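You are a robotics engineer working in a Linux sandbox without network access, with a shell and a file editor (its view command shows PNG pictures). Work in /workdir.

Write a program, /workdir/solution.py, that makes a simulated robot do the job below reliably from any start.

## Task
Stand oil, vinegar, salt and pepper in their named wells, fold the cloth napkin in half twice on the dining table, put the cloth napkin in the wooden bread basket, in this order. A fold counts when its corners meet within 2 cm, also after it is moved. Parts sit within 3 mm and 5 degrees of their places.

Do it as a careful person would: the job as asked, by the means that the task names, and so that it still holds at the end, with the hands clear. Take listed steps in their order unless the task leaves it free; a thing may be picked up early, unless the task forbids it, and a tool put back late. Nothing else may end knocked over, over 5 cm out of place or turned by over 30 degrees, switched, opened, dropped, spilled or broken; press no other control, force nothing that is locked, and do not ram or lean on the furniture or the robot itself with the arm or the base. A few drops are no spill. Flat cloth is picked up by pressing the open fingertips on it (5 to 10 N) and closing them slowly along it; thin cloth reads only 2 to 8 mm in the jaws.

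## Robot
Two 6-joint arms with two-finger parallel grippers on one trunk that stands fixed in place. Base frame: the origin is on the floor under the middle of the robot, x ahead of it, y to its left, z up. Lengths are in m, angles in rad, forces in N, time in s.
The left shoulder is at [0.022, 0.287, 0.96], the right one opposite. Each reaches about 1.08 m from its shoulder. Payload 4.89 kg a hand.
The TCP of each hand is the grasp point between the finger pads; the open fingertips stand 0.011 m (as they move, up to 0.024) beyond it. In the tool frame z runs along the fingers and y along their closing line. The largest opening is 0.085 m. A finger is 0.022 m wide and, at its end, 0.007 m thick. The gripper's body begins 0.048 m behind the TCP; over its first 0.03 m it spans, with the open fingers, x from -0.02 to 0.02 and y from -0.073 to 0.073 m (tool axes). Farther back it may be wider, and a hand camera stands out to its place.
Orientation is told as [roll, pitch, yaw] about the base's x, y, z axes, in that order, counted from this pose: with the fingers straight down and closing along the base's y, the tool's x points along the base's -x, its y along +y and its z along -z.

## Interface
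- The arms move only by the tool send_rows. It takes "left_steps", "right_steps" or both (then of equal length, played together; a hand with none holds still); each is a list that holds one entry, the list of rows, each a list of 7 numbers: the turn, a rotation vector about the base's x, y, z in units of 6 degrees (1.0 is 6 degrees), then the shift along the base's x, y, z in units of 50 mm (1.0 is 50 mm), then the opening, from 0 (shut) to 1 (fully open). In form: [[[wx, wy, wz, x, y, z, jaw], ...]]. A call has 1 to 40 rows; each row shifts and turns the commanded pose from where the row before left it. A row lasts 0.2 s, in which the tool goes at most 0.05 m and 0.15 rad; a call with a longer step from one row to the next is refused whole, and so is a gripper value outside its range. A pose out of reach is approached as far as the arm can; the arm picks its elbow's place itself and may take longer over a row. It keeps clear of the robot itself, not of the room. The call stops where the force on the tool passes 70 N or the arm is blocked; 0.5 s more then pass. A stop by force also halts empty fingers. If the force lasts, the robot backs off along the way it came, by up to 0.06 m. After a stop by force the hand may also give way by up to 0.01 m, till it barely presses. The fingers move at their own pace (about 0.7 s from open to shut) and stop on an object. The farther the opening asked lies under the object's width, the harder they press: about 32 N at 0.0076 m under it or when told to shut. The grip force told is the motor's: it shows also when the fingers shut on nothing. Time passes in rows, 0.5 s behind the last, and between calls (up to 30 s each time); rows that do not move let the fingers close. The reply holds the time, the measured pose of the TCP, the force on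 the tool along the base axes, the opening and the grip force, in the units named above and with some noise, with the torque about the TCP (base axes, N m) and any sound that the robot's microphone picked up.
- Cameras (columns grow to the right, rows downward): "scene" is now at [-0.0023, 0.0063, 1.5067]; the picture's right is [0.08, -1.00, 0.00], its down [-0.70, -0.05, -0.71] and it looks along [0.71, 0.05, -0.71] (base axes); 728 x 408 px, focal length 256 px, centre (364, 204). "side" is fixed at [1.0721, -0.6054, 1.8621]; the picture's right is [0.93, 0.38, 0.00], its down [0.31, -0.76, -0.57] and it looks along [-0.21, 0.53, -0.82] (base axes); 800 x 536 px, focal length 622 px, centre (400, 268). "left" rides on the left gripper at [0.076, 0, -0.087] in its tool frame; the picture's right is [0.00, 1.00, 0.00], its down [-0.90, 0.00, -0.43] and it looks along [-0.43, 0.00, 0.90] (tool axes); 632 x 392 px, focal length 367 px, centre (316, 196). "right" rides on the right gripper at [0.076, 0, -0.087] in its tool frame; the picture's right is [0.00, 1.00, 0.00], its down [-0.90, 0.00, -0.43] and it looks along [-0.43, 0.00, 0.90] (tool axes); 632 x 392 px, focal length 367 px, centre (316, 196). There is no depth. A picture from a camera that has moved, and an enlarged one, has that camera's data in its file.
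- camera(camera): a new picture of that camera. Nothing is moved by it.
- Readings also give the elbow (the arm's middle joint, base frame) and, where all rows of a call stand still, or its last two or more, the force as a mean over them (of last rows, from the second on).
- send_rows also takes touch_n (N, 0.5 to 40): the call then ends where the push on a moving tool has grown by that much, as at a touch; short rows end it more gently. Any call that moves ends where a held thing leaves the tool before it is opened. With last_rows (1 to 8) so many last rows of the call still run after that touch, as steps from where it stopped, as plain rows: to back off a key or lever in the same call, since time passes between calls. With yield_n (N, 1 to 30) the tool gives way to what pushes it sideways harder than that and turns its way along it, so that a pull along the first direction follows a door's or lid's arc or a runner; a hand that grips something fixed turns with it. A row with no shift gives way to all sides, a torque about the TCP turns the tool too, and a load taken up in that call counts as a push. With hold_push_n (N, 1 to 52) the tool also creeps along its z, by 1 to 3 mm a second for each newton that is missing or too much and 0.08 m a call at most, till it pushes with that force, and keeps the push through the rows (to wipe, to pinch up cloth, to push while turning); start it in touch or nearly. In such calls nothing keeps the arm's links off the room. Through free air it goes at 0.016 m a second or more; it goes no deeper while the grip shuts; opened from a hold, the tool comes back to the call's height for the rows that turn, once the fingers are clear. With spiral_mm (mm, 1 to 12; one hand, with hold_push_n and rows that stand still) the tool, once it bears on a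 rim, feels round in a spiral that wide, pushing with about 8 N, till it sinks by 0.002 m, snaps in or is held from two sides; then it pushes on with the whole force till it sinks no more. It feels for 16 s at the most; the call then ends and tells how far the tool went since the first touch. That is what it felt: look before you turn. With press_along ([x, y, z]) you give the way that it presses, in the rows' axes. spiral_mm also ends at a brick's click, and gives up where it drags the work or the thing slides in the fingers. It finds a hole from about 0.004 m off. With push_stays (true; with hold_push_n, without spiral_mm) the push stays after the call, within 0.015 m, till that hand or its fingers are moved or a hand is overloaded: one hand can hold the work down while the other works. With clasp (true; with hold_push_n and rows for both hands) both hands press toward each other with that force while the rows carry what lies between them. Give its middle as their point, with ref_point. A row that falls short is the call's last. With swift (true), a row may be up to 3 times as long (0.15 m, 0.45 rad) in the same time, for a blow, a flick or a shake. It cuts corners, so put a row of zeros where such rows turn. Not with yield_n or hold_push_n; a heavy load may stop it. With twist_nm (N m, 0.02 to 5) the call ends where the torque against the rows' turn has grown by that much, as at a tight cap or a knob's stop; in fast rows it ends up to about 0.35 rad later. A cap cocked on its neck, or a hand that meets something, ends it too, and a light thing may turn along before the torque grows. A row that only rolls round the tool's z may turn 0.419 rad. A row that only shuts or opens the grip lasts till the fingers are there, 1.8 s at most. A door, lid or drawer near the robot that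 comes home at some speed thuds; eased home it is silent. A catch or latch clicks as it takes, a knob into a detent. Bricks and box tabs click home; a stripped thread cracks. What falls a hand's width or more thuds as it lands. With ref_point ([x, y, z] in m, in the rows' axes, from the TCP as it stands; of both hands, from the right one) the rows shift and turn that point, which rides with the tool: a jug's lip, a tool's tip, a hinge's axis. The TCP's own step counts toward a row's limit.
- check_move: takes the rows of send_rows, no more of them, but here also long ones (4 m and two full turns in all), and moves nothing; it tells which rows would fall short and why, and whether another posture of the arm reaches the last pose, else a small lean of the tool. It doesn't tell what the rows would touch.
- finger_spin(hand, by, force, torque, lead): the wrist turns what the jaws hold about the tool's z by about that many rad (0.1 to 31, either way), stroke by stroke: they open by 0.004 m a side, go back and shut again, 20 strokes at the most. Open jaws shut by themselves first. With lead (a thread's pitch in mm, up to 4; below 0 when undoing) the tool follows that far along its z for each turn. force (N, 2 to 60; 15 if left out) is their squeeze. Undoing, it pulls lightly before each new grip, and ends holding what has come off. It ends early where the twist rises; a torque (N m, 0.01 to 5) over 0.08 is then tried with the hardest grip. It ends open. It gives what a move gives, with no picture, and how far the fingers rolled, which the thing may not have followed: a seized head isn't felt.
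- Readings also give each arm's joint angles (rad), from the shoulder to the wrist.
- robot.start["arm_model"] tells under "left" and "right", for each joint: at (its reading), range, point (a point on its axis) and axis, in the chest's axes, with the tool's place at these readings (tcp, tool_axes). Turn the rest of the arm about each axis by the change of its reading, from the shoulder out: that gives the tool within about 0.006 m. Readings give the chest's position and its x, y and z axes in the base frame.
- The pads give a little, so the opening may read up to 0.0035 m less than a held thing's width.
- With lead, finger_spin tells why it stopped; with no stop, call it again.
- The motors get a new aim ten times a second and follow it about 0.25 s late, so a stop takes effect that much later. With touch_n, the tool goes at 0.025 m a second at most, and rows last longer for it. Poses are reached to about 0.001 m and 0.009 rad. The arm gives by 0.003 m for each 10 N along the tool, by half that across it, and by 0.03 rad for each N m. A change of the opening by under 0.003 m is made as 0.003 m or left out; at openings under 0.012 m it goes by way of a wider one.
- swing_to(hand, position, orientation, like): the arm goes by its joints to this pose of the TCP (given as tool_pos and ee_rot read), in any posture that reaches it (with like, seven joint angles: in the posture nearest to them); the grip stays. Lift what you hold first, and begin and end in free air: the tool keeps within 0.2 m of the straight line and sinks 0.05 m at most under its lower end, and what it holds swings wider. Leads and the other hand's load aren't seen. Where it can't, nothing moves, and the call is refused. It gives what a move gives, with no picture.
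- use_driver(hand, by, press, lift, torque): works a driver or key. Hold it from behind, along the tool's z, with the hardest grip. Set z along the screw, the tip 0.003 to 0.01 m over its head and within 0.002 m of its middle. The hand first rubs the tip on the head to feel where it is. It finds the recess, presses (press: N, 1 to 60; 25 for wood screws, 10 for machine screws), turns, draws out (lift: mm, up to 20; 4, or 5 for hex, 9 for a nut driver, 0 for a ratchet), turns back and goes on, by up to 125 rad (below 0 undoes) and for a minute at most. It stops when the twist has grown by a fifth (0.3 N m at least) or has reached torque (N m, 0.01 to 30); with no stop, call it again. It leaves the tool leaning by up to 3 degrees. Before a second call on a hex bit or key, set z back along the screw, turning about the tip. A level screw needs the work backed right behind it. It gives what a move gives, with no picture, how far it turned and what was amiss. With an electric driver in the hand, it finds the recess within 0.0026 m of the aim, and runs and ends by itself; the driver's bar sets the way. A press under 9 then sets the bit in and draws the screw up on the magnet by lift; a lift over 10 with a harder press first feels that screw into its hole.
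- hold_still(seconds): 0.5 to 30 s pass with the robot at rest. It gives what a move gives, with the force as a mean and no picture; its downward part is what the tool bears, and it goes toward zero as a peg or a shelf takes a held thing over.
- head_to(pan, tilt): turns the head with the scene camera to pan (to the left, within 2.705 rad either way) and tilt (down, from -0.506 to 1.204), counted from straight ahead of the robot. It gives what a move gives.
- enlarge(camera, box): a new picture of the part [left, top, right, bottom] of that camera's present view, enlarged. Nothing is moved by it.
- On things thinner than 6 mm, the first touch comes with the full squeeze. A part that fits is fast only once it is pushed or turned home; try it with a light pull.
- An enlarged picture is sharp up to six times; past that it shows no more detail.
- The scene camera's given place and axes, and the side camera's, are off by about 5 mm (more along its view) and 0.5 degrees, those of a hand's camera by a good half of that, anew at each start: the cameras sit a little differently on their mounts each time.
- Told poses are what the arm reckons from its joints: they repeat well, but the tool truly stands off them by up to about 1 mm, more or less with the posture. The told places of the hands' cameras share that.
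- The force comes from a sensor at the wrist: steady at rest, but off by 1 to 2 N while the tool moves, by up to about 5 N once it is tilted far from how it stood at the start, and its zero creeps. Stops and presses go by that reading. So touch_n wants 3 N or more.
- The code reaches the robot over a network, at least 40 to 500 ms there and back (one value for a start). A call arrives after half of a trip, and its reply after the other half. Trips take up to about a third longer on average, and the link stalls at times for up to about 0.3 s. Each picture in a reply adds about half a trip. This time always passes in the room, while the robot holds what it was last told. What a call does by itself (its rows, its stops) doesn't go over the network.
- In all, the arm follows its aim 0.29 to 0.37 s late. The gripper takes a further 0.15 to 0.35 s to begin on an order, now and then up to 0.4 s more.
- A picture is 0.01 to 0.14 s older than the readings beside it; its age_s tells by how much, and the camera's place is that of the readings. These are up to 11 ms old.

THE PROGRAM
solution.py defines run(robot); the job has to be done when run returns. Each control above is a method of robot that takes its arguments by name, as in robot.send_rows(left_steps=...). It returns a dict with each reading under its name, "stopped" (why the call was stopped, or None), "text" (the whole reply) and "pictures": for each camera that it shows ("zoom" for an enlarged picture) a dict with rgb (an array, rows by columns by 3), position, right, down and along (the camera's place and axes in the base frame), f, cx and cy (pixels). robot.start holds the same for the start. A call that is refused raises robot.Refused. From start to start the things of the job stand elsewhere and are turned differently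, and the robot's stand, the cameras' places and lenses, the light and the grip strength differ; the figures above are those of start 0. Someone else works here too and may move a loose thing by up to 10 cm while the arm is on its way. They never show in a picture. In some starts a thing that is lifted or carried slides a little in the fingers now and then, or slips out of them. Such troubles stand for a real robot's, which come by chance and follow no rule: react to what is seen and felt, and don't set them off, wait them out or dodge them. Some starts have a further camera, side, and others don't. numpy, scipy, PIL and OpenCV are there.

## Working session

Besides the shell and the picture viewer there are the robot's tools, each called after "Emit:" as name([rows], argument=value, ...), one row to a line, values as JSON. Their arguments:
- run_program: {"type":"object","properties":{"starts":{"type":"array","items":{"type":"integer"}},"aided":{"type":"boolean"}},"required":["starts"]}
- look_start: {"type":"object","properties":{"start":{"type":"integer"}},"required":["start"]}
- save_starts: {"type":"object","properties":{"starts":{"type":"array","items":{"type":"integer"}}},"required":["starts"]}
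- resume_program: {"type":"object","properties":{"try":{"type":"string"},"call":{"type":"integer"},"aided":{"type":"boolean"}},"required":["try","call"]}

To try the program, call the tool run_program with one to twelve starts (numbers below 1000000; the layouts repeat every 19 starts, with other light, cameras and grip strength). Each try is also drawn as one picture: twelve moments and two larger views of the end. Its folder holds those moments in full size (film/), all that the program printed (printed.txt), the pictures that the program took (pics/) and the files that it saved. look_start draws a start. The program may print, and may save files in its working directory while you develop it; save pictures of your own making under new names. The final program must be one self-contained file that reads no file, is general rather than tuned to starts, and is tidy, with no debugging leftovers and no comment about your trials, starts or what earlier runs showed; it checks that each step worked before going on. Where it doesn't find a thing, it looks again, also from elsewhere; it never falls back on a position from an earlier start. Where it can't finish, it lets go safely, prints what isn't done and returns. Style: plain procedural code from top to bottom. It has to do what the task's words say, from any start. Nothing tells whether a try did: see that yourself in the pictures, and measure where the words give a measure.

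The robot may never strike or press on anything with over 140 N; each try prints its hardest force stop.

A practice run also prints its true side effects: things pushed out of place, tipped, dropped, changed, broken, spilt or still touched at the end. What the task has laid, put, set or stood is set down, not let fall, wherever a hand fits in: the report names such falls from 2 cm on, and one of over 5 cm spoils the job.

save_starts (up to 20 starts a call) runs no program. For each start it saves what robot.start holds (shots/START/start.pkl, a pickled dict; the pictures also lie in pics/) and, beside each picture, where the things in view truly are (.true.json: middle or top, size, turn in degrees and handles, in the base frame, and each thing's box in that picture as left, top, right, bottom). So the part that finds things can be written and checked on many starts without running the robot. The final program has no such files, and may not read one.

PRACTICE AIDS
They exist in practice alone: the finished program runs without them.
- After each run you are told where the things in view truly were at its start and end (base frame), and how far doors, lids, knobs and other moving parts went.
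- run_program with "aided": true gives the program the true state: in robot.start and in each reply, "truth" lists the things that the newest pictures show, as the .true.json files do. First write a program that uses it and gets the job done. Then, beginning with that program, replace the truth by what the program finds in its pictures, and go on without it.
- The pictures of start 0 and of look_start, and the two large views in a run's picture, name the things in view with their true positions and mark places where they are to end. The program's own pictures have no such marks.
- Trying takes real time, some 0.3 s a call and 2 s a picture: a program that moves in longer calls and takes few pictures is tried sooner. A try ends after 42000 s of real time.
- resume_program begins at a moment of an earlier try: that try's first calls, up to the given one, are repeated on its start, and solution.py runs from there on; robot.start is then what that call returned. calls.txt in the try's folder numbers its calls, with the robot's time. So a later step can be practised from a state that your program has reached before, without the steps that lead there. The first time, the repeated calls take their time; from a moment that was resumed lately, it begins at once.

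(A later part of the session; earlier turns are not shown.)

```bash
cd /workdir && sed -n 420,800p main.py
```

```text
    cap, neck, shoulder, label_top, label_end, body, _ = np.log(rgb.min(-1) + 10)
    steps = np.nan_to_num([cap - neck, label_top - shoulder, label_end - body])
    pattern = np.cbrt(np.clip(steps, 0, 0.8).prod(0)) / 0.8
    return pattern.mean(1) * tinted(rgb[[1, 2, 5, 6]], name).mean((0, 2))


def see_lying(views, name, around, half, heights):
    """The best match for the named bottle lying on its side: its likeness, its top and the bearing of its cap."""
    def best_match(centre, reach, pitch, heights, yaws):
        found = []
        for z, yaw in product(heights, yaws):
            tops = grid(at_height(centre, z), reach, pitch).reshape(-1, 3)
            likeness = np.prod([lying_likeness(view, name, tops, yaw) + 0.02 for view in views], 0) ** (1 / len(views))
            found.append((likeness.max(), tops[likeness.argmax()], yaw))
        return max(found, key=lambda entry: entry[0])

    _, top, yaw = best_match(around, half, 0.004, heights, np.radians(np.arange(-180, 180, 12)))
    nearby = np.linspace(-1, 1, 9)
    return best_match(top, 0.006, 0.001, top[2] + nearby * 0.008 * (len(views) > 1), yaw + nearby * 0.15)


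def crossing(views, points):
    """Where the lines of sight to these points, one in each view, come closest."""
    rays = [unit(point - eye(view)[0]) for view, point in zip(views, points)]
    across = [np.eye(3) - np.outer(ray, ray) for ray in rays]
    return np.linalg.solve(sum(across), sum(matrix @ point for matrix, point in zip(across, points)))


# ---------------------------------------------------------------- seeing the napkin and the basket

def blueness(rgb):
    return (rgb[..., 2] - rgb[..., 0]) / (rgb[..., 2] + rgb[..., 0] + 20)


def cloth_outline(view, around, half):
    """The outline of the largest compact blue patch, and whether all of it is in sight; None if there is none."""
    points = grid(around, half, 0.001)
    blue = blueness(cv2.GaussianBlur(colours(view, points), (0, 0), 1))
    mask = cv2.morphologyEx((blue > CLOTH_BLUENESS).astype(np.uint8), cv2.MORPH_OPEN, np.ones((3, 3), np.uint8))
    patches = [patch for patch in cv2.findContours(mask, cv2.RETR_EXTERNAL, cv2.CHAIN_APPROX_NONE)[0]
               if cv2.contourArea(patch) > max(6000, 0.7 * np.prod(cv2.minAreaRect(patch)[1]))]
    if not patches:
        return None, False
    columns, rows = max(patches, key=cv2.contourArea)[:, 0].T
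    hidden = cv2.dilate(np.isnan(blue).astype(np.uint8), np.ones((7, 7), np.uint8), borderValue=1)
    return points[rows, columns], not hidden[rows, columns].any()


def rectangle(outline):
    """The corners of the rectangle round an outline: near right, far right, far left, near left."""
    box = cv2.boxPoints(cv2.minAreaRect((outline[:, :2] * 1000).astype(np.float32))) / 1000
    box = np.c_[box, np.full(4, outline[0, 2])]
    return box[np.argsort(bearing(box - box.mean(0)))]


def tips(outline):
    """The points of an outline that reach farthest toward the corners of the rectangle round it."""
    box = rectangle(outline)
    return outline[np.argmax(outline @ (box - box.mean(0)).T, 0)]


def cloth_corner(view, guess, outward):
    """The cloth's corner near the guess that points in the given direction, or None."""
    points = grid(guess, 0.035, 0.0005)
    blue = blueness(cv2.GaussianBlur(colours(view, points), (0, 0), 1))
    patches = cv2.findContours((blue > CLOTH_BLUENESS).astype(np.uint8), cv2.RETR_EXTERNAL, cv2.CHAIN_APPROX_NONE)[0]
    if not patches:
        return None
    columns, rows = max(patches, key=cv2.contourArea)[:, 0].T
    outline = points[rows, columns]
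    tip = outline[np.argmax(outline @ outward)]
    if abs(tip - guess).max() > 0.02 or np.isnan(colours(view, (tip + ring(12) * 0.008)[None])).any():
        return None
    edge = outline[abs(np.linalg.norm(outline - tip, axis=1) - 0.009) < 0.005] - tip
    normals = heading(bearing(outward) + np.array([np.pi / 4, -np.pi / 4]))
    offsets = edge @ normals.T
    sides = [offsets[offsets.argmax(1) == index, index] for index in (0, 1)]
    return tip + np.array([side.mean() for side in sides]) @ normals if min(map(len, sides)) > 8 else None


def see_basket(view, around, half):
    """The middle of the basket's floor and its yaw, from the square of its straw-coloured rim, or None."""
    def best_square(centre, reach, pitch, yaws):
        found = []
        for yaw in yaws:
            points = grid(centre, reach + BASKET_HALF + 0.01, pitch, yaw)
            rgb = colours(view, points)
            straw = np.clip(rgb[..., 1] - 0.7 * rgb[..., 2], 0, 130)
            inner, outer = round((BASKET_HALF - 0.003) / pitch), round((BASKET_HALF + 0.004) / pitch)
            sides = []
            for axis in (0, 1):
                window = (int(0.17 / pitch) | 1, 1)[::1 - 2 * axis]
                for sign in (-1, 1):
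                    step = np.roll(straw, sign * inner, axis) - np.roll(straw, sign * outer, axis)
                    sides.append(cv2.blur(np.clip(np.nan_to_num(step), -40, 40), window))
            score = np.sort(sides, 0)[:3].mean(0)[outer:-outer, outer:-outer]
            found.append((score.max(), points[outer:-outer, outer:-outer].reshape(-1, 3)[score.argmax()], yaw))
        return max(found, key=lambda entry: entry[0])

    rim = at_height(around, state["table"] + BASKET_HEIGHT - 0.003)
    _, rim, yaw = best_square(rim, half, 0.002, np.radians(np.arange(-45, 45, 3)))
    score, rim, yaw = best_square(rim, 0.006, 0.001, yaw + np.radians(np.arange(-3, 3.1, 0.5)))
    return (at_height(rim, state["table"] + BASKET_FLOOR), yaw) if score > 18 else None


# ---------------------------------------------------------------- finding things

def find_table():
    """Measure the table's height, and the left camera's mount, on the corners of the flat napkin."""
    for view, spot in searching("left", state["table"]):
        outline, _ = cloth_outline(view, spot, 0.45)
        if outline is None:
            continue
        box = rectangle(outline)
        middle = box.mean(0)
        views = [look_at("left", middle, 0.54, 0.0, 0.25), look_at("left", (box[2] + box[3]) / 2, 0.36, -1.3, 0.2)]
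        views += [look_at("left", box[3], 0.24, yaw, lean) for yaw, lean in ((-1.2, 0.0), (0.0, 0.45), (1.0, 0.0))]
        corners = calibrate("left", [view] + views, box, lambda view, mark: cloth_corner(view, mark, mark - middle))
        if corners is not None:
            state["table"] = corners[0, 2] - 0.001
            return corners
    raise Stuck("the napkin was not found")


def find_stand():
    """The four wells by name; the right camera's mount is measured on them."""
    for view, spot in searching("right", state["table"] + BOARD_HEIGHT + STAND_HEIGHT):
        mouths = see_mouths(view, spot, 0.3)
        if len(mouths) < 2:
            continue
        middle = np.median(mouths, 0)
        views = [look_at("right", middle + [0, aside, 0], 0.25, yaw, lean)
                 for aside, yaw, lean in ((0, -1.2, 0), (-0.05, 0, 0.4), (0.05, 0, 0), (0, 1.2, 0))]
        wells = see_wells(views, middle, 0.12)
        if len(wells) == len(BOTTLE_HEIGHT):
            mouths = calibrate("right", [view] + views, list(wells.values()), well_centre)
            if mouths is not None:
                return dict(zip(wells, mouths))
    raise Stuck("the stand's four wells were not found")


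def find_well(name, last):
    """The named well, measured from straight above; it is sought afresh if it is not where it was last seen."""
    for view, spot in chain([(None, last)], searching("right", last[2])):
        rough = spot if view is None else see_wells([view], spot, 0.3).get(name)
        for yaw in (0.0, 0.8, -0.8) if rough is not None else ():
            above = look_at("right", rough, 0.24, yaw)
            unmoved = [mouth for mouth in see_mouths(above, last, 0.04) if np.linalg.norm(mouth - last) < 0.003]
            well = unmoved[0] if unmoved else see_wells([above], rough, 0.06).get(name)
            if well is not None and np.linalg.norm(well - rough) < 0.02:
                return well
    raise Stuck(f"the {name} well was not found")


def find_bottles(names, tops, board):
    """Bring the tops of the named bottles up to date. Returns the names of those that are not found standing."""
    likely = np.mean([tops[name] for name in names], 0) if all(name in tops for name in names) else None
    for view, spot in searching("right", board, likely):
        heights = {name: tops[name][2] if name in tops else board + BOTTLE_HEIGHT[name] for name in names}
        seen = {name: see_bottle(view, name, at_height(spot, z), 0.22) for name, z in heights.items()}
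        tops.update({name: top for name, top in seen.items() if top is not None})
        names = [name for name, top in seen.items() if top is None]
        if not names:
            break
    if len(tops) < 3:
        raise Stuck("the bottles were not found")
    return names


def find_lying(name, last, board):
    """The top of the named bottle, lying on its side, and the bearing of its cap, seen from three sides; or None."""
    heights = np.array([board, state["table"], board + STAND_HEIGHT]) + BOTTLE_RADIUS
    for view, spot in searching("right", board, last):
        likeness, top, yaw = see_lying([view], name, spot, 0.22, heights[:2])
        if likeness > 0.1:
            middle = top - heading(yaw) * BOTTLE_HEIGHT[name] / 2
            views = [look_at("right", middle, 0.22, yaw) for yaw in (-1.4, 0.0, 1.4)]
            likeness, top, yaw = see_lying(views, name, middle, 0.08, heights)
            if likeness > 0.14:
                return top, yaw
    return None


def find_cloth(last, size):
    """The outline of the whole napkin, about `size` across, looking first where it should be."""
    for view, spot in chain([(None, last)], searching("left", last[2])):
        outline = spot[None] if view is None else cloth_outline(view, spot, 0.45)[0]
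        for extra in (0.0, 0.03, 0.1) if outline is not None else ():
            spot = (outline.min(0) + outline.max(0)) / 2
            view = look_at("left", spot, 0.18 + 1.2 * size + extra, 0.0, 0.25 if size > 0.2 else 0.0)
            outline, whole = cloth_outline(view, spot, 0.28)
            if whole:
                return outline, view
            if outline is None:
                break
    raise Stuck("the napkin was not found")


def find_basket(last=None):
    """The middle of the basket's floor and its yaw, looking first where it was last seen."""
    views = searching("left", state["table"])
    for view, spot in views if last is None else chain([(None, last)], views):
        rough = (spot,) if view is None else see_basket(view, spot, 0.28)
        if rough is not None:
            basket = see_basket(look_at("left", rough[0], 0.5, 0.0, 0.05), rough[0], 0.11)
            if basket is not None:
                return basket
    raise Stuck("the basket was not found")


# ---------------------------------------------------------------- standing the bottles in their wells

def hand_shape(opening):
    """Points on the fingers, the gripper's body and the camera, from the TCP in the hand's axes."""
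    fingers = [(ahead * half, side * (opening / 2 + out), up) for ahead in (-1, 0, 1) for side in (-1, 1)
               for half, out, up in ((0.011, 0.008, -0.022), (0.013, 0.018, 0.01), (0.02, 0.032, 0.04))]
    body = [(ahead, left, 0.046) for ahead in (-0.02, 0.02) for left in (-0.045, -0.03, 0.03, 0.045)]
    camera = [(ahead, left, 0.055) for ahead in (-0.04, -0.06, -0.08, -0.1) for left in (-0.025, 0, 0.025)]
    return np.array(fingers + body + camera)


def clearance(places, shape, tops):
    """The least distance of a shape from the bottles with these tops, for each row of places."""
    points = places[..., None, None, :] + shape[:, None]
    depth = tops[:, 2] - points[..., 2]
    aside = np.linalg.norm(points[..., :2] - tops[:, :2], axis=-1)
    aside -= np.interp(depth, [CAP_HEIGHT, 0.027], [CAP_RADIUS, BOTTLE_RADIUS])
    return np.maximum(aside, -depth).min((-3, -2, -1))


def safety(gap):
    """What a gap is worth: a narrow one counts heavily, and a wide one no more than a sufficient one."""
    return np.interp(gap, [-0.05, 0.0, 0.007, 0.012], [-1.0, -0.04, 0.007, 0.012])


def plan_carry(foot, grip, well, others, turns):
    """The best of the (yaw, lean) turns for the hand, and its way to above the well: low, round the other bottles."""
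    start, goal = (at_height(place, max(foot[2], well[2]) + grip + 0.01) for place in (foot, well))
    aside = np.cross(UP, unit(goal - start + 1e-6))
    ways = [[start, start + (goal - start) * first + aside * out, start + (goal - start) * second + aside * out, goal]
            for out in np.arange(-0.09, 0.091, 0.01) for first in (0, 0.15, 0.3) for second in (0.55, 0.75, 1)]
    over = others[:, 2].max() + grip + 0.015
    ways = np.array(ways + [[start, at_height(start, over), at_height(goal, over), goal]])
    effort = 0.02 * np.linalg.norm(np.diff(ways, axis=1), axis=2).sum(1) + 0.04 * np.ptp(ways[..., 2], axis=1)
    places = np.concatenate(np.linspace(ways[:, :-1], ways[:, 1:], 14), 1)
    ends = np.array([[foot + UP * grip], [well + UP * (grip - WELL_DEPTH)]])
    plans = []
    for yaw, lean in turns:
        rotation = facing(yaw, lean)
        room = clearance(ends, rotation.apply(hand_shape(BOTTLE_OPENING)), others).min()
        reached = spare_reach("right", ways + UP * 0.02, rotation).min(1) > 0
        if room > 0 and reached.any():
            loaded = np.r_[rotation.apply(hand_shape(2 * BOTTLE_RADIUS)), ring(16) * BOTTLE_RADIUS - UP * grip]
            merit = np.where(reached, safety(clearance(places, loaded, others)) + safety(room) - effort, -np.inf)
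            plans.append((merit.max() - 0.002 * abs(yaw) - 0.06 * lean, yaw, lean, ways[merit.argmax()]))
    return max(plans, key=lambda plan: plan[0])[1:] if plans else None


def measure_bottle(name, top, yaw, lean, tallest):
    """The bottle's top from two sides, ending above it with the hand turned for the grip; None if it is gone."""
    views, seen = [], []
    for rotation in (facing(yaw - np.copysign(1.3, yaw), lean), facing(yaw, lean)):
        place = at_height(top, max(top[2] + 0.04, tallest + 0.035))
        travel({"right": (within_reach("right", place, rotation), rotation, BOTTLE_OPENING)})
        views.append(look("right"))
        seen.append(see_bottle(views[-1], name, top, 0.04))
        if seen[-1] is None:
            return None
    if np.linalg.norm(seen[0] - seen[1]) > 0.025:
        return None
    return fit_cap(views, crossing(views, seen))


def holds_bottle():
    return abs(reading("right", "grip_width") - 2 * BOTTLE_RADIUS) < 0.004


def put_hand(place, rotation, step):
    """Move the right hand and take out what it misses by."""
    for _ in range(3):
        if slide({"right": (place, rotation, None)}, step) or np.linalg.norm(tcp("right") - place) < 0.0004:
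            return


def still_there(view, name, top):
    """Whether the named bottle's shoulder, and its cap as long as that is in sight, are where they were measured."""
    if np.isnan(colours(view, (top + ring(8) * 0.007)[None])).any():
        return tinted(shoulder_colours(view, top[None], 0.9), name).mean() > 0.4
    return bottle_likeness(view, name, top[None])[0] > 0.1


def grip_bottle(name, top, rotation):
    """Go down round the bottle, watching it, and shut on it. Returns its foot in the hand's axes, or None."""
    foot = top - UP * BOTTLE_HEIGHT[name]
    for place in np.linspace(top + UP * 0.03, foot + UP * GRIP_HEIGHT[name], 6):
        if slide({"right": (within_reach("right", place, rotation), rotation, BOTTLE_OPENING)}, 0.005, touch_n=6):
            return None
        if not still_there(look("right"), name, top):
            return None
    set_opening("right", 0.0)
    return turn("right").inv().apply(foot - tcp("right")) * [1, 0, 1] if holds_bottle() else None


def lower_bottle(z, rotation):
    """Lower the held bottle until it bears on something or the TCP is at this height."""
    slide({"right": (at_height(tcp("right"), z), rotation, None)}, 0.004, touch_n=4)


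def let_go_of_bottle():
    set_opening("right", BOTTLE_OPENING - 0.006)
    rise("right")


def seat_bottle(well, foot_in_hand, rotation):
    """Lower the bottle into the well; where it meets the rim, lift it and try a little to the side."""
    above = well - rotation.apply(foot_in_hand)
    height = tcp("right")[2]
    for nudge in [np.zeros(3), *ring(6) * 0.0012, *ring(8) * 0.0022]:
        put_hand(at_height(above + nudge, height), rotation, 0.02)
        if not holds_bottle():
            return False
        lower_bottle(above[2] - WELL_DEPTH - 0.004, rotation)
        if tcp("right")[2] < above[2] - 0.005:
            return True
        height = tcp("right")[2] + 0.004
        slide({"right": (at_height(tcp("right"), height), rotation, None)})
    return False


def carry_bottle(way, rotation):
    """Take the held bottle along the way, a leg at a time; False if it slips out."""
    for place in way:
        if holds_bottle() and np.linalg.norm(place - tcp("right")) > 0.003:
            slide({"right": (place, rotation, None)}, 0.02)
    return holds_bottle()


def stands_at(view, name, seat):
    top = see_bottle(view, name, seat, 0.02)
    return top is not None and np.linalg.norm(top - seat) < 0.005


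def not_in_their_wells(seats):
    """Those of the named bottles whose tops are not seen where they are when seated."""
    for yaw in (0.0, 0.8, -0.8):
        if seats:
            view = look_at("right", np.mean(list(seats.values()), 0), 0.15 + 0.02 * len(seats), yaw, 0.2)
            seats = {name: seat for name, seat in seats.items() if not stands_at(view, name, seat)}
    return list(seats)


def aim_at_bottle(name, rough, well, others):
    """Bring the hand over the standing bottle. Returns its top, the hand's turn and the way to the well, or None."""
    height = BOTTLE_HEIGHT[name]
    turns = [(yaw, lean) for lean in (0.0, 0.15, 0.3) for yaw in np.radians(np.arange(-90, 91, 15))]
    plan = plan_carry(rough - UP * height, GRIP_HEIGHT[name], well, others, turns)
    top = plan and measure_bottle(name, rough, *plan[:2], others[:, 2].max())
    if top is None or np.linalg.norm(level(others - top), axis=1).min() < 1.5 * BOTTLE_RADIUS:
        return None
    plan = plan_carry(top - UP * height, GRIP_HEIGHT[name], well, others, [plan[:2]])
    return plan and (top, facing(*plan[:2]), plan[2])


def stand_bottle(name, well, top, rotation, way):
    """One try at putting the named bottle in its well; True if it went in. If not, it is put back."""
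    foot_in_hand = grip_bottle(name, top, rotation)
    seated = (foot_in_hand is not None and carry_bottle(way[:-1], rotation)
              and seat_bottle(well, foot_in_hand, rotation))
    if not seated and carry_bottle(way[::-1], rotation):
        lower_bottle(top[2] - BOTTLE_HEIGHT[name] + GRIP_HEIGHT[name] - 0.004, rotation)
    let_go_of_bottle()
    return seated


def plan_lift(name, top, cap_yaw, others):
    """The best grip from above on a lying bottle: how far from its top, and the hand's yaw and lean."""
    plans = []
    for depth, yaw, lean in product(np.arange(0.03, BOTTLE_HEIGHT[name] - 0.005, 0.004),
                                    bearing(heading([cap_yaw, cap_yaw + np.pi])), np.linspace(-0.45, 0.45, 7)):
        place, rotation = top - heading(cap_yaw) * depth + UP * OVER_AXIS, facing(yaw, lean)
        if abs(yaw - 0.2) < 2.6 and spare_reach("right", at_height(place, state["table"] + 0.165), rotation) > 0:
```

```bash
cd /workdir && sed -n 800,1153p main.py
```

```text
        if abs(yaw - 0.2) < 2.6 and spare_reach("right", at_height(place, state["table"] + 0.165), rotation) > 0:
            room = clearance(place[None], rotation.apply(hand_shape(LYING_OPENING)), others)
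            effort = 0.05 * abs(depth - 0.6 * BOTTLE_HEIGHT[name]) + 0.01 * abs(lean) + 0.001 * abs(yaw)
            plans.append((safety(room) - effort, depth, yaw, lean))
    if not plans:
        raise Stuck(f"the {name} lies out of reach")
    return max(plans)[1:]


def right_bottle(name, top, cap_yaw, others, workplace):
    """Lay a fallen bottle down at the workplace, grip it anew with the hand leaning over its cap, and stand it up."""
    depth, yaw, lean = plan_lift(name, top, cap_yaw, others)
    place, high = top - heading(cap_yaw) * depth + UP * OVER_AXIS, state["table"] + 0.165
    travel({"right": (tcp("right"), facing(yaw / 2), LYING_OPENING)})
    for height in (high, max(others[:, 2].max() + 0.03, place[2] + 0.05)):
        travel({"right": (at_height(place, height), facing(yaw, lean), None)})
    if slide({"right": (place, facing(yaw, lean), None)}, 0.005, touch_n=8):
        return
    set_opening("right", 0.0)
    cap_ahead = np.sign(np.cos(cap_yaw - yaw))
    across = bearing(workplace - state["shoulder"]["right"]) + np.pi / 2
    lying = workplace + UP * (BOTTLE_RADIUS + OVER_AXIS)
    start = lying + heading(across) * cap_ahead * (0.04 - depth)
    for place, hand_yaw in ((at_height(place, high), yaw), (at_height((place + start) / 2, high), (yaw + across) / 2),
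                            (at_height(start, high), across), (start + UP * 0.015, across)):
        if not carry_bottle([place], facing(hand_yaw, lean)):
            return
    lower_bottle(start[2] - 0.012, facing(across, lean))
    set_opening("right", LYING_OPENING)
    lean = 0.6 if cap_ahead < 0 else 0.6 - np.pi / 2      # less of a lean where it brings the camera down
    slide({"right": (lying + UP * 0.001, facing(across, lean), None)}, 0.01, 0.08)
    set_opening("right", 0.0)
    upright = facing(across, lean + cap_ahead * np.pi / 2)
    standing = workplace + UP * (BOTTLE_HEIGHT[name] - 0.04)
    if carry_bottle([workplace + UP * 0.085], facing(across, lean)):
        slide({"right": (tcp("right"), upright, None)}, spin_step=0.08)
        if carry_bottle([standing + UP * 0.015], upright):
            lower_bottle(standing[2] - 0.012, upright)


def stand_bottles(workplace):
    """Put each bottle in its well; one that has fallen is first stood up at the workplace. Returns their tops."""
    wells, tops = find_stand(), {}
    board = wells["oil"][2] - STAND_HEIGHT
    for name in BOTTLE_HEIGHT:
        for _ in range(8):
            well = find_well(name, wells[name])
            shifted = np.linalg.norm(well - wells[name]) > 0.004
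            wells[name] = well
            sought = [other for other in BOTTLE_HEIGHT if shifted or other not in state["done"]]
            last, missing = tops.get(name), find_bottles(sought, tops, board)
            others = np.array([top for other, top in tops.items() if other != name])
            aim = None if name in missing else aim_at_bottle(name, tops[name], well, others)
            fallen = None if aim else find_lying(name, last, board)
            if fallen:
                right_bottle(name, *fallen, others, workplace)
                let_go_of_bottle()
                park("right")
                tops[name] = workplace + UP * BOTTLE_HEIGHT[name]
            elif aim and stand_bottle(name, well, *aim):
                tops[name] = well + UP * (BOTTLE_HEIGHT[name] - WELL_DEPTH)
                if not not_in_their_wells({name: tops[name]}):
                    state["done"].append(name)
                    break
        else:
            raise Stuck(f"the {name} did not go into its well")
    park("right")
    return tops


# ---------------------------------------------------------------- handling cloth

def holds_cloth(*hands):
    return all(0.0008 < reading(hand, "grip_width") < 0.012 for hand in hands)


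def tighten(hand):
    """The fingers stop early on a soft wad of cloth: ease them and shut them again until they squeeze it."""
    for _ in range(3):
        if reading(hand, "grip_width") > 0.0034:
            eased = max(reading(hand, "grip_width") + 0.0022, 0.006)
            follow({hand: [(tcp(hand), turn(hand), opening) for opening in (eased, 0.0)]})


def pinch(spots, opening, drift=np.zeros(3), closing=(0.75, 0.5, 0.25, 0)):
    """Press each hand's open fingertips on its (spot, turn) and shut them along the cloth; True if all hold it.

    The hands shift by `drift` while the fingers shut."""
    for height, step in ((0.05, 0.04), (0.0035, 0.02)):
        slide({hand: (at_height(spot, state["table"] + FINGERTIP + height), rotation, opening)
               for hand, (spot, rotation) in spots.items()}, step)
    parts = (1, 1, 1, 1, 1, *closing)
    follow({hand: [(tcp(hand) + drift * (1 - part), turn(hand), opening * part) for part in parts] for hand in spots},
           hold_push_n=7)
    for hand in spots:
        tighten(hand)
    return holds_cloth(*spots)


def hoist(spots, height, step):
    """Lift the pinched cloth until the fingertips are this far over the table; True if it is still held."""
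    slide({hand: (at_height(tcp(hand), state["table"] + FINGERTIP + height), rotation, 0.0)
           for hand, (_, rotation) in spots.items()}, step)
    return holds_cloth(*spots)


def lay_down(ends, direction, profile, sweep):
    """Lay hanging cloth down along the direction, up to each hand's (end, turn), and let go of it.

    The profile's rows are the fingertips' distance before the end, their height over it and the hand's tilt.
    Opening, the fingers sweep on past the end, which flattens the crease."""
    profile = np.array(profile)[::-1]

    def pose(hand, before):
        end, rotation = ends[hand]
        height, tilt = (np.interp(before, profile[:, 0], profile[:, column]) for column in (1, 2))
        rotation = tilted(rotation, direction, tilt)
        return end - direction * before + UP * height + rotation.apply(UP) * FINGERTIP, rotation, 0.0

    befores = [profile[-1, 0], *np.arange(0, profile[-1, 0], 0.012)[::-1]]
    if not slide({hand: pose(hand, befores[0]) for hand in ends}, 0.02, 0.08):
        follow({hand: [pose(hand, before) for before in befores] for hand in ends})
    slope = np.sin(profile[0, 2])
    rows = [(0.003 * k, 0.004 * k * slope, 0.0085 * k) for k in (1, 2, 3)]
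    rows += [(0.009 + sweep * k / 3, 0.012 * slope + 0.002 * k, 0.0255) for k in (1, 2, 3)]
    follow({hand: [(tcp(hand) + direction * on + UP * up, turn(hand), width) for on, up, width in rows]
            for hand in ends})
    rise(*ends)


def drop_pinch(*hands):
    """Give up a pinch: lower whatever is held onto the table, open and go up."""
    slide({hand: (at_height(tcp(hand), state["table"] + FINGERTIP + 0.015), turn(hand), None) for hand in hands}, 0.02)
    follow({hand: [(tcp(hand), turn(hand), 0.03)] for hand in hands})
    rise(*hands)


def extent(outline, ahead):
    """The middle of an outline and its size along `ahead` and across, from the middle parts of its four sides."""
    axes = np.array([ahead, np.cross(UP, ahead)])
    local = outline @ axes.T
    local -= (centre := (local.min(0) + local.max(0)) / 2)
    sides = np.array([[np.median(local[(abs(local[:, 1 - axis]) < 0.04) & (sign * local[:, axis] > 0), axis])
                       for sign in (-1, 1)] for axis in (0, 1)])
    return at_height((centre + sides.mean(1)) @ axes, outline[0, 2]), sides[:, 1] - sides[:, 0]


# ---------------------------------------------------------------- folding the napkin

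def basket_axes(yaw):
    return heading([yaw, yaw + np.pi / 2])


def touching_point(corners, basket):
    """Where the basket stands on the napkin's edge or right against it, or None."""
    middle, yaw = basket
    square = ring(180) / abs(ring(180)).max(1, keepdims=True) * BASKET_HALF
    rim = middle + square[:, :2] @ basket_axes(yaw)
    napkin = corners[:, :2].astype(np.float32)
    depth = np.array([cv2.pointPolygonTest(napkin, (float(x), float(y)), True) for x, y, _ in rim])
    return rim[depth.argmax()] if depth.max() > -0.005 else None


def push_basket_off(corners, basket, touch, most):
    """Hold the napkin down with the right hand, and push the basket off its edge from inside with the left."""
    middle, yaw = basket
    away = unit(corners[2] + corners[3] - corners[0] - corners[1])
    touch = touch + unit(middle - touch) * 0.012
    line = np.concatenate([start + np.arange(0, 0.3, 0.002)[:, None] * away for start in (middle, touch)])
    inside = abs((line - middle) @ basket_axes(yaw).T).max(1) < BASKET_HALF - BASKET_WALL - 0.022
    finger, hold = line[inside][-1], touch - away * 0.26
    holding, pushing = facing(bearing(-away)), facing(yaw)
    for height, step in ((0.14, 0.04), (0.03, 0.025)):
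        travel({"right": (within_reach("right", at_height(hold, state["table"] + height), holding), holding, 0.0),
                "left": (at_height(finger, state["table"] + height + 0.008), pushing, 0.0)}, step)
    follow({"right": [(tcp("right"), turn("right"), 0.0)] * 6}, hold_push_n=16, push_stays=True)
    start, unloaded = tcp("left"), np.array(reading("left", "force"))
    for stroke in np.arange(0.008, most + 0.013, 0.008):
        slide({"left": (start + away * stroke, pushing, None)}, 0.004)
        pull = np.linalg.norm(level(reading("left", "force") - unloaded))
        if pull > 25 or (stroke > 0.028 and pull < 2):
            break
    slide({"left": (tcp("left") - away * 0.008, pushing, None)})
    rise(*HANDS)
    park("right")


def clear_napkin(middle):
    """Find the flat napkin and make sure that the basket is off it. Returns its corners and the basket."""
    basket = find_basket()
    home = basket[0]
    for tries_left in (2, 1, 0):
        corners = tips(find_cloth(middle, 0.3)[0])
        touch, leeway = touching_point(corners, basket), 0.045 - np.linalg.norm(basket[0] - home)
        if touch is None or leeway < 0.015 or not tries_left:
            return corners, basket
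        push_basket_off(corners, basket, touch, leeway)
        basket = find_basket(basket[0])


def side_grips(corners):
    """For each hand, the spot on the first fold's line near its side of the napkin, and its turn there."""
    ahead = unit(corners[1] + corners[2] - corners[0] - corners[3])
    inset = np.cross(UP, ahead) * 0.03
    return ahead, {"right": (corners[:2].mean(0) + inset, facing(bearing(-inset))),
                   "left": (corners[2:].mean(0) - inset, facing(bearing(inset)))}


def corners_from_above(corners):
    """Bring both hands over the napkin's sides and measure the corners from there; None if one is not in place."""
    ahead, spots = side_grips(corners)
    travel({hand: (within_reach(hand, spot + UP * 0.21 - ahead * 0.02, rotation), rotation, FIRST_PINCH)
            for hand, (spot, rotation) in spots.items()})
    views = [look("right")] * 2 + [look("left")] * 2
    seen = [cloth_corner(view, corner, corner - corners.mean(0)) for view, corner in zip(views, corners)]
    return None if any(corner is None for corner in seen) else np.array(seen)


def first_fold(corners):
    """Pinch the napkin's middle line at both sides, lift until the halves hang together, and lay them down.

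    Returns the middle of the folded strip and the napkin's width."""
    for _ in range(3):
        measured = corners_from_above(corners)
        if measured is not None:
            ahead, spots = side_grips(measured)
            width = np.linalg.norm(measured[1] + measured[2] - measured[0] - measured[3]) / 2
            hang = (width - FIRST_PINCH) / 2
            if pinch(spots, FIRST_PINCH):
                state["table"] = np.mean([tcp(hand)[2] for hand in HANDS]) - FINGERTIP
                if hoist(spots, hang + 0.02, 0.02):
                    ends = {hand: (at_height(spot - ahead * 0.12, state["table"]), rotation)
                            for hand, (spot, rotation) in spots.items()}
                    lay_down(ends, -ahead, [(0.18, hang + 0.022, 0.3), (0, 0.01, 0.55)], 0.025)
                    park("right")
                    return measured.mean(0) - ahead * 0.055, width
            drop_pinch(*HANDS)
        park("right")
        corners = tips(find_cloth(corners.mean(0), 0.3)[0])
    raise Stuck("the napkin could not be picked up for the first fold")


def measure_strip(middle, width):
    """The middle of the once-folded napkin, on the line that brings its open corners together, and its yaw."""
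    outline, view = find_cloth(at_height(middle, state["table"] + 0.002), width / 2)
    box = rectangle(outline)
    ahead, left = basket_axes(bearing(box[1] + box[2] - box[0] - box[3]))
    ends = [cloth_corner(view, box[1], ahead - left), cloth_corner(view, box[2], ahead + left)]
    ends = box[1:3] if any(end is None for end in ends) else np.array(ends)
    left = unit(ends[1] - ends[0])
    middle, size = extent(outline, np.cross(left, UP))
    if abs(size - [width / 2, width]).max() > 0.025:
        raise Stuck("the first fold did not come out even")
    return middle + left * ((ends.mean(0) - middle) @ left), bearing(left) - np.pi / 2


def second_fold(middle, width):
    """Pinch the strip's middle with the left hand, lift until the halves hang together, and lay them down.

    The last stretch drags them along the table, which pulls the layers straight.
    Returns the middle of the folded square and the direction of its closed side."""
    hang = (width - SECOND_PINCH) / 2 + 0.005
    for _ in range(3):
        middle, yaw = measure_strip(middle, width)
        if "first fold" not in state["done"]:
            state["done"].append("first fold")
        left, rotation = heading(yaw + np.pi / 2), facing(yaw + SECOND_SKEW)
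        spots = {"left": (middle + left * SECOND_SHIFT, rotation)}
        if pinch(spots, SECOND_PINCH) and hoist(spots, hang + 0.035, 0.02):
            profile = [(0.24, hang + 0.03, 0.15), (0.185, hang - 0.015, 0.25), (0.06, 0.016, 0.5), (0, 0.012, 0.5)]
            lay_down({"left": (at_height(middle + left * 0.08, state["table"]), rotation)}, left, profile, 0.035)
            return middle + left * 0.03, left
        drop_pinch("left")
    raise Stuck("the napkin could not be picked up for the second fold")


# ---------------------------------------------------------------- putting the napkin in the basket

def measure_square(middle, spine, width):
    """The twice-folded napkin's outline, its middle, and how far it is from there to its closed side."""
    outline, _ = find_cloth(middle + UP * 0.002, width / 2)
    middle, size = extent(outline, spine)
    if abs(size - width / 2).max() > 0.025:
        raise Stuck("the napkin does not lie folded to a quarter")
    return outline, middle - UP * 0.002, size[0] / 2


def stow_napkin(middle, spine, width, basket):
    """Pinch the folded napkin by its closed side, so that the layers hang together, and lay it in the basket.

    The inner finger stays where it is set down, and so keeps the layers from sliding over each other.
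    The hand is tilted until the outer finger runs on the table, so that no layer slips under it."""
    middle, hang = at_height(middle, state["table"]), width / 2 - CARRY_PINCH + 0.003
    closing = (0.85, 0.7, 0.55, 0.4, 0.25, 0.1, 0, 0, 0)
    for _ in range(3):
        floor, yaw = basket = find_basket(basket[0])
        _, middle, half = measure_square(middle, spine, width)
        if "second fold" not in state["done"]:
            state["done"].append("second fold")
        spot, upright = middle + spine * (half - CARRY_PINCH / 2 + 0.007), facing(bearing(spine) - np.pi / 2)
        if not (pinch({"left": (spot, tilted(upright, spine, 0.12))}, CARRY_PINCH, -spine * CARRY_PINCH / 2, closing)
                and hoist({"left": (spot, upright)}, hang + 0.06, 0.025)):
            drop_pinch("left")
            continue
        spine = heading(yaw + np.pi / 2)
        end = at_height(floor + spine * (hang - width / 4), state["table"] + BASKET_FLOOR)
        profile = [(hang + 0.049, hang + 0.054, 0), (hang + 0.027, hang + 0.004, 0), (hang / 2, hang / 2, 0.125)]
        slant = heading(yaw + np.pi / 2 + 0.15)           # draws the open corners outward as they touch down
        lay_down({"left": (end, facing(yaw))}, slant, profile + [(0, 0.012, 0.25)], 0.015)
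        outline, middle, _ = measure_square(floor, spine, width)
        floor, yaw = basket = find_basket(floor)
        if abs((outline - floor) @ basket_axes(yaw).T).max() < BASKET_HALF:
            state["done"].append("napkin in the basket")
            return
    raise Stuck("the napkin did not end up inside the basket")


# ---------------------------------------------------------------- the job

def let_go_safely():
    """Set down whatever the hands hold, and take them out of the way."""
    for hand in HANDS:
        if state["opening"][hand] == 0 and reading(hand, "grip_width") > 0.0008:
            slide({hand: (at_height(tcp(hand), state["table"] + 0.04), turn(hand), None)}, 0.005, touch_n=4)
            set_opening(hand, reading(hand, "grip_width") + 0.015)
    park(*HANDS)


def run(robot):
    chest, arms = robot.start["chest position"], robot.start["arm_model"]
    state.update(robot=robot, reply=robot.start, table=USUAL_TABLE_HEIGHT, done=[],
                 opening=dict.fromkeys(HANDS, WIDE), mount={hand: np.zeros(6) for hand in HANDS},
                 shoulder={hand: np.add(chest, arms[hand]["point"][0]) for hand in HANDS})
    try:
        park(*HANDS)
        corners = find_table()
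        park("left")
        seats = stand_bottles(corners.mean(0) - [0.09, 0, 0])
        corners, basket = clear_napkin(corners.mean(0))
        middle, width = first_fold(corners)
        middle, spine = second_fold(middle, width)
        stow_napkin(middle, spine, width, basket)
        park("left")
        for name in not_in_their_wells(seats):
            state["done"].remove(name)
    except (Stuck, robot.Refused) as trouble:
        print(f"Stopped: {trouble}.")
    try:
        let_go_safely()
    except (Stuck, robot.Refused) as trouble:
        print(f"The hands could not be cleared: {trouble}.")
    steps = [*BOTTLE_HEIGHT, "first fold", "second fold", "napkin in the basket"]
    missing = [step for step in steps if step not in state["done"]]
    print("Not done: " + ", ".join(missing) if missing else "All done.")
```

View /workdir/my/a.png

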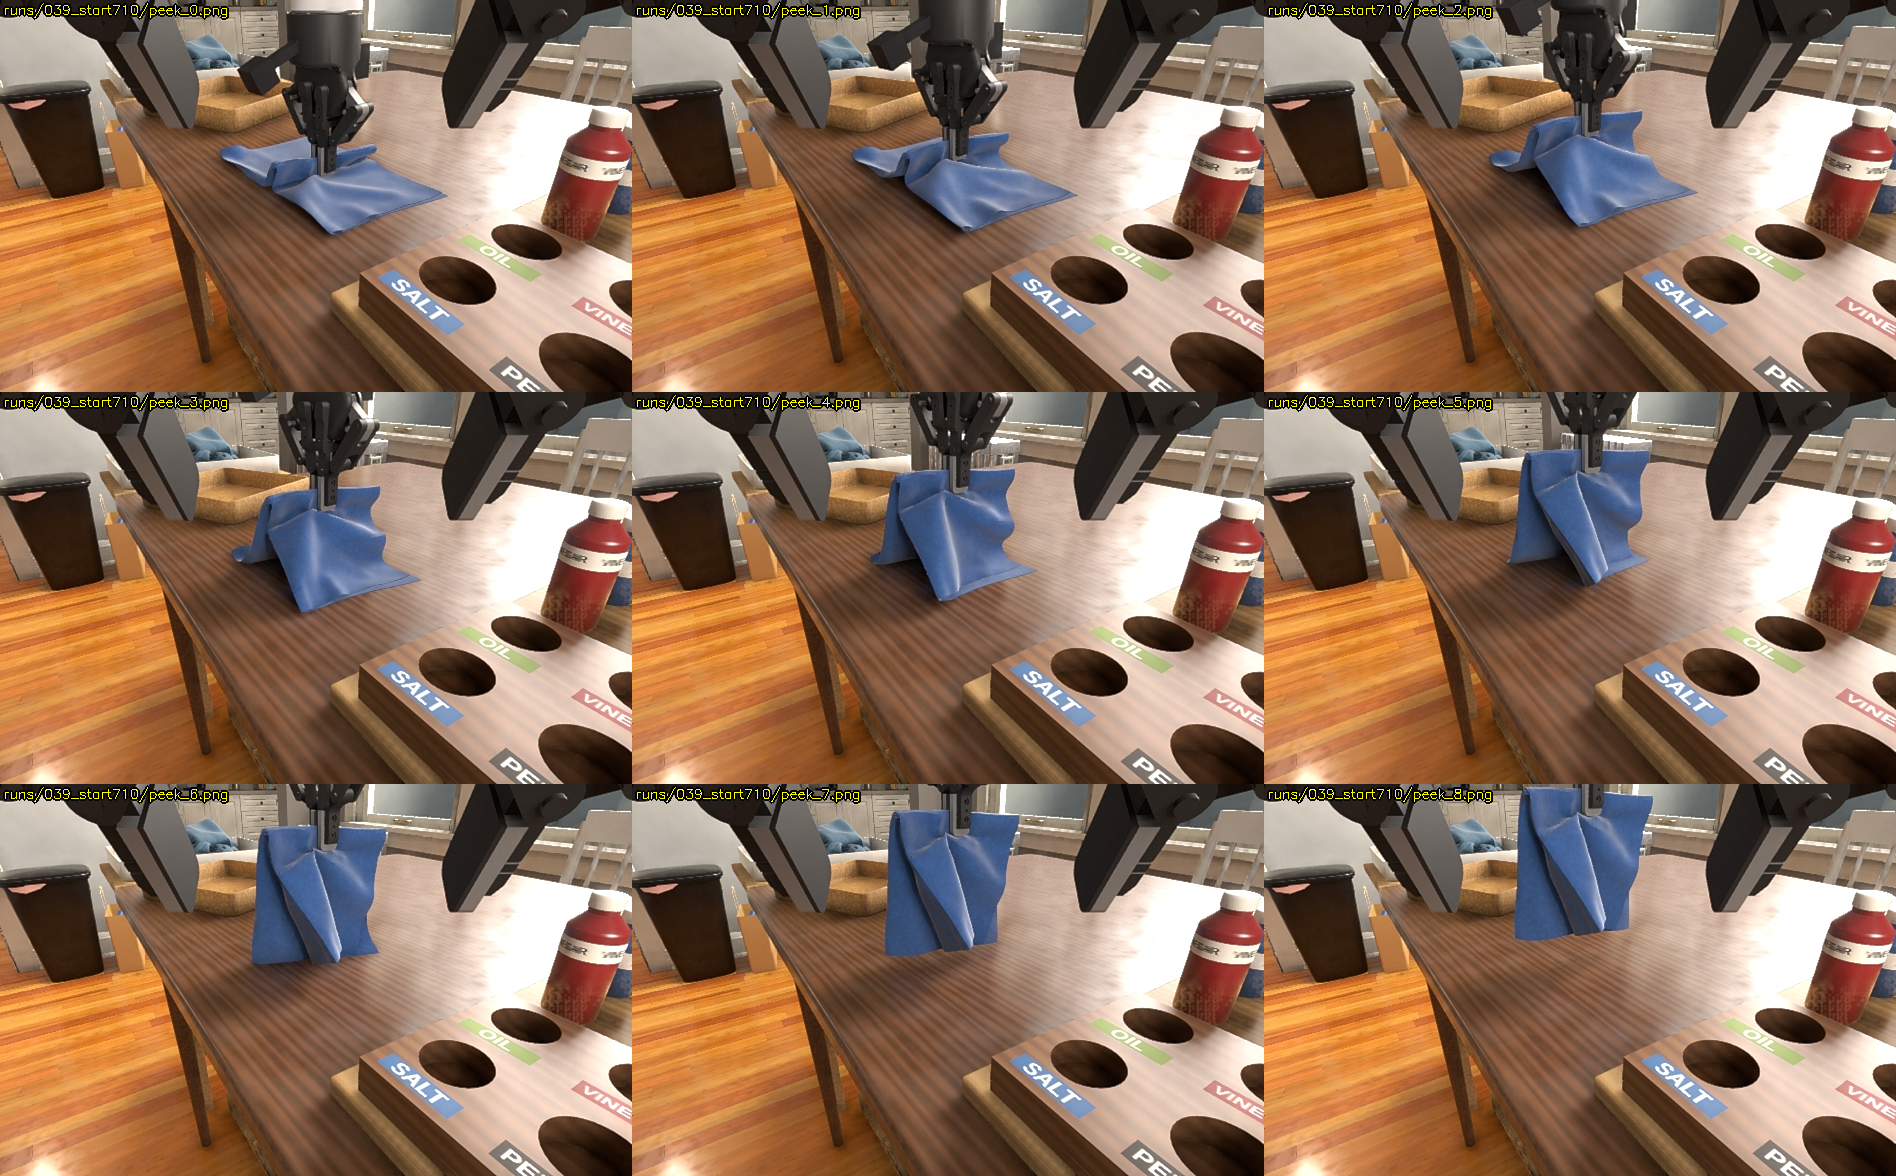

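```bash
cd /workdir && cp main.py solution.py && cp main.py my/main_040.py
```

```text
(no output)
```

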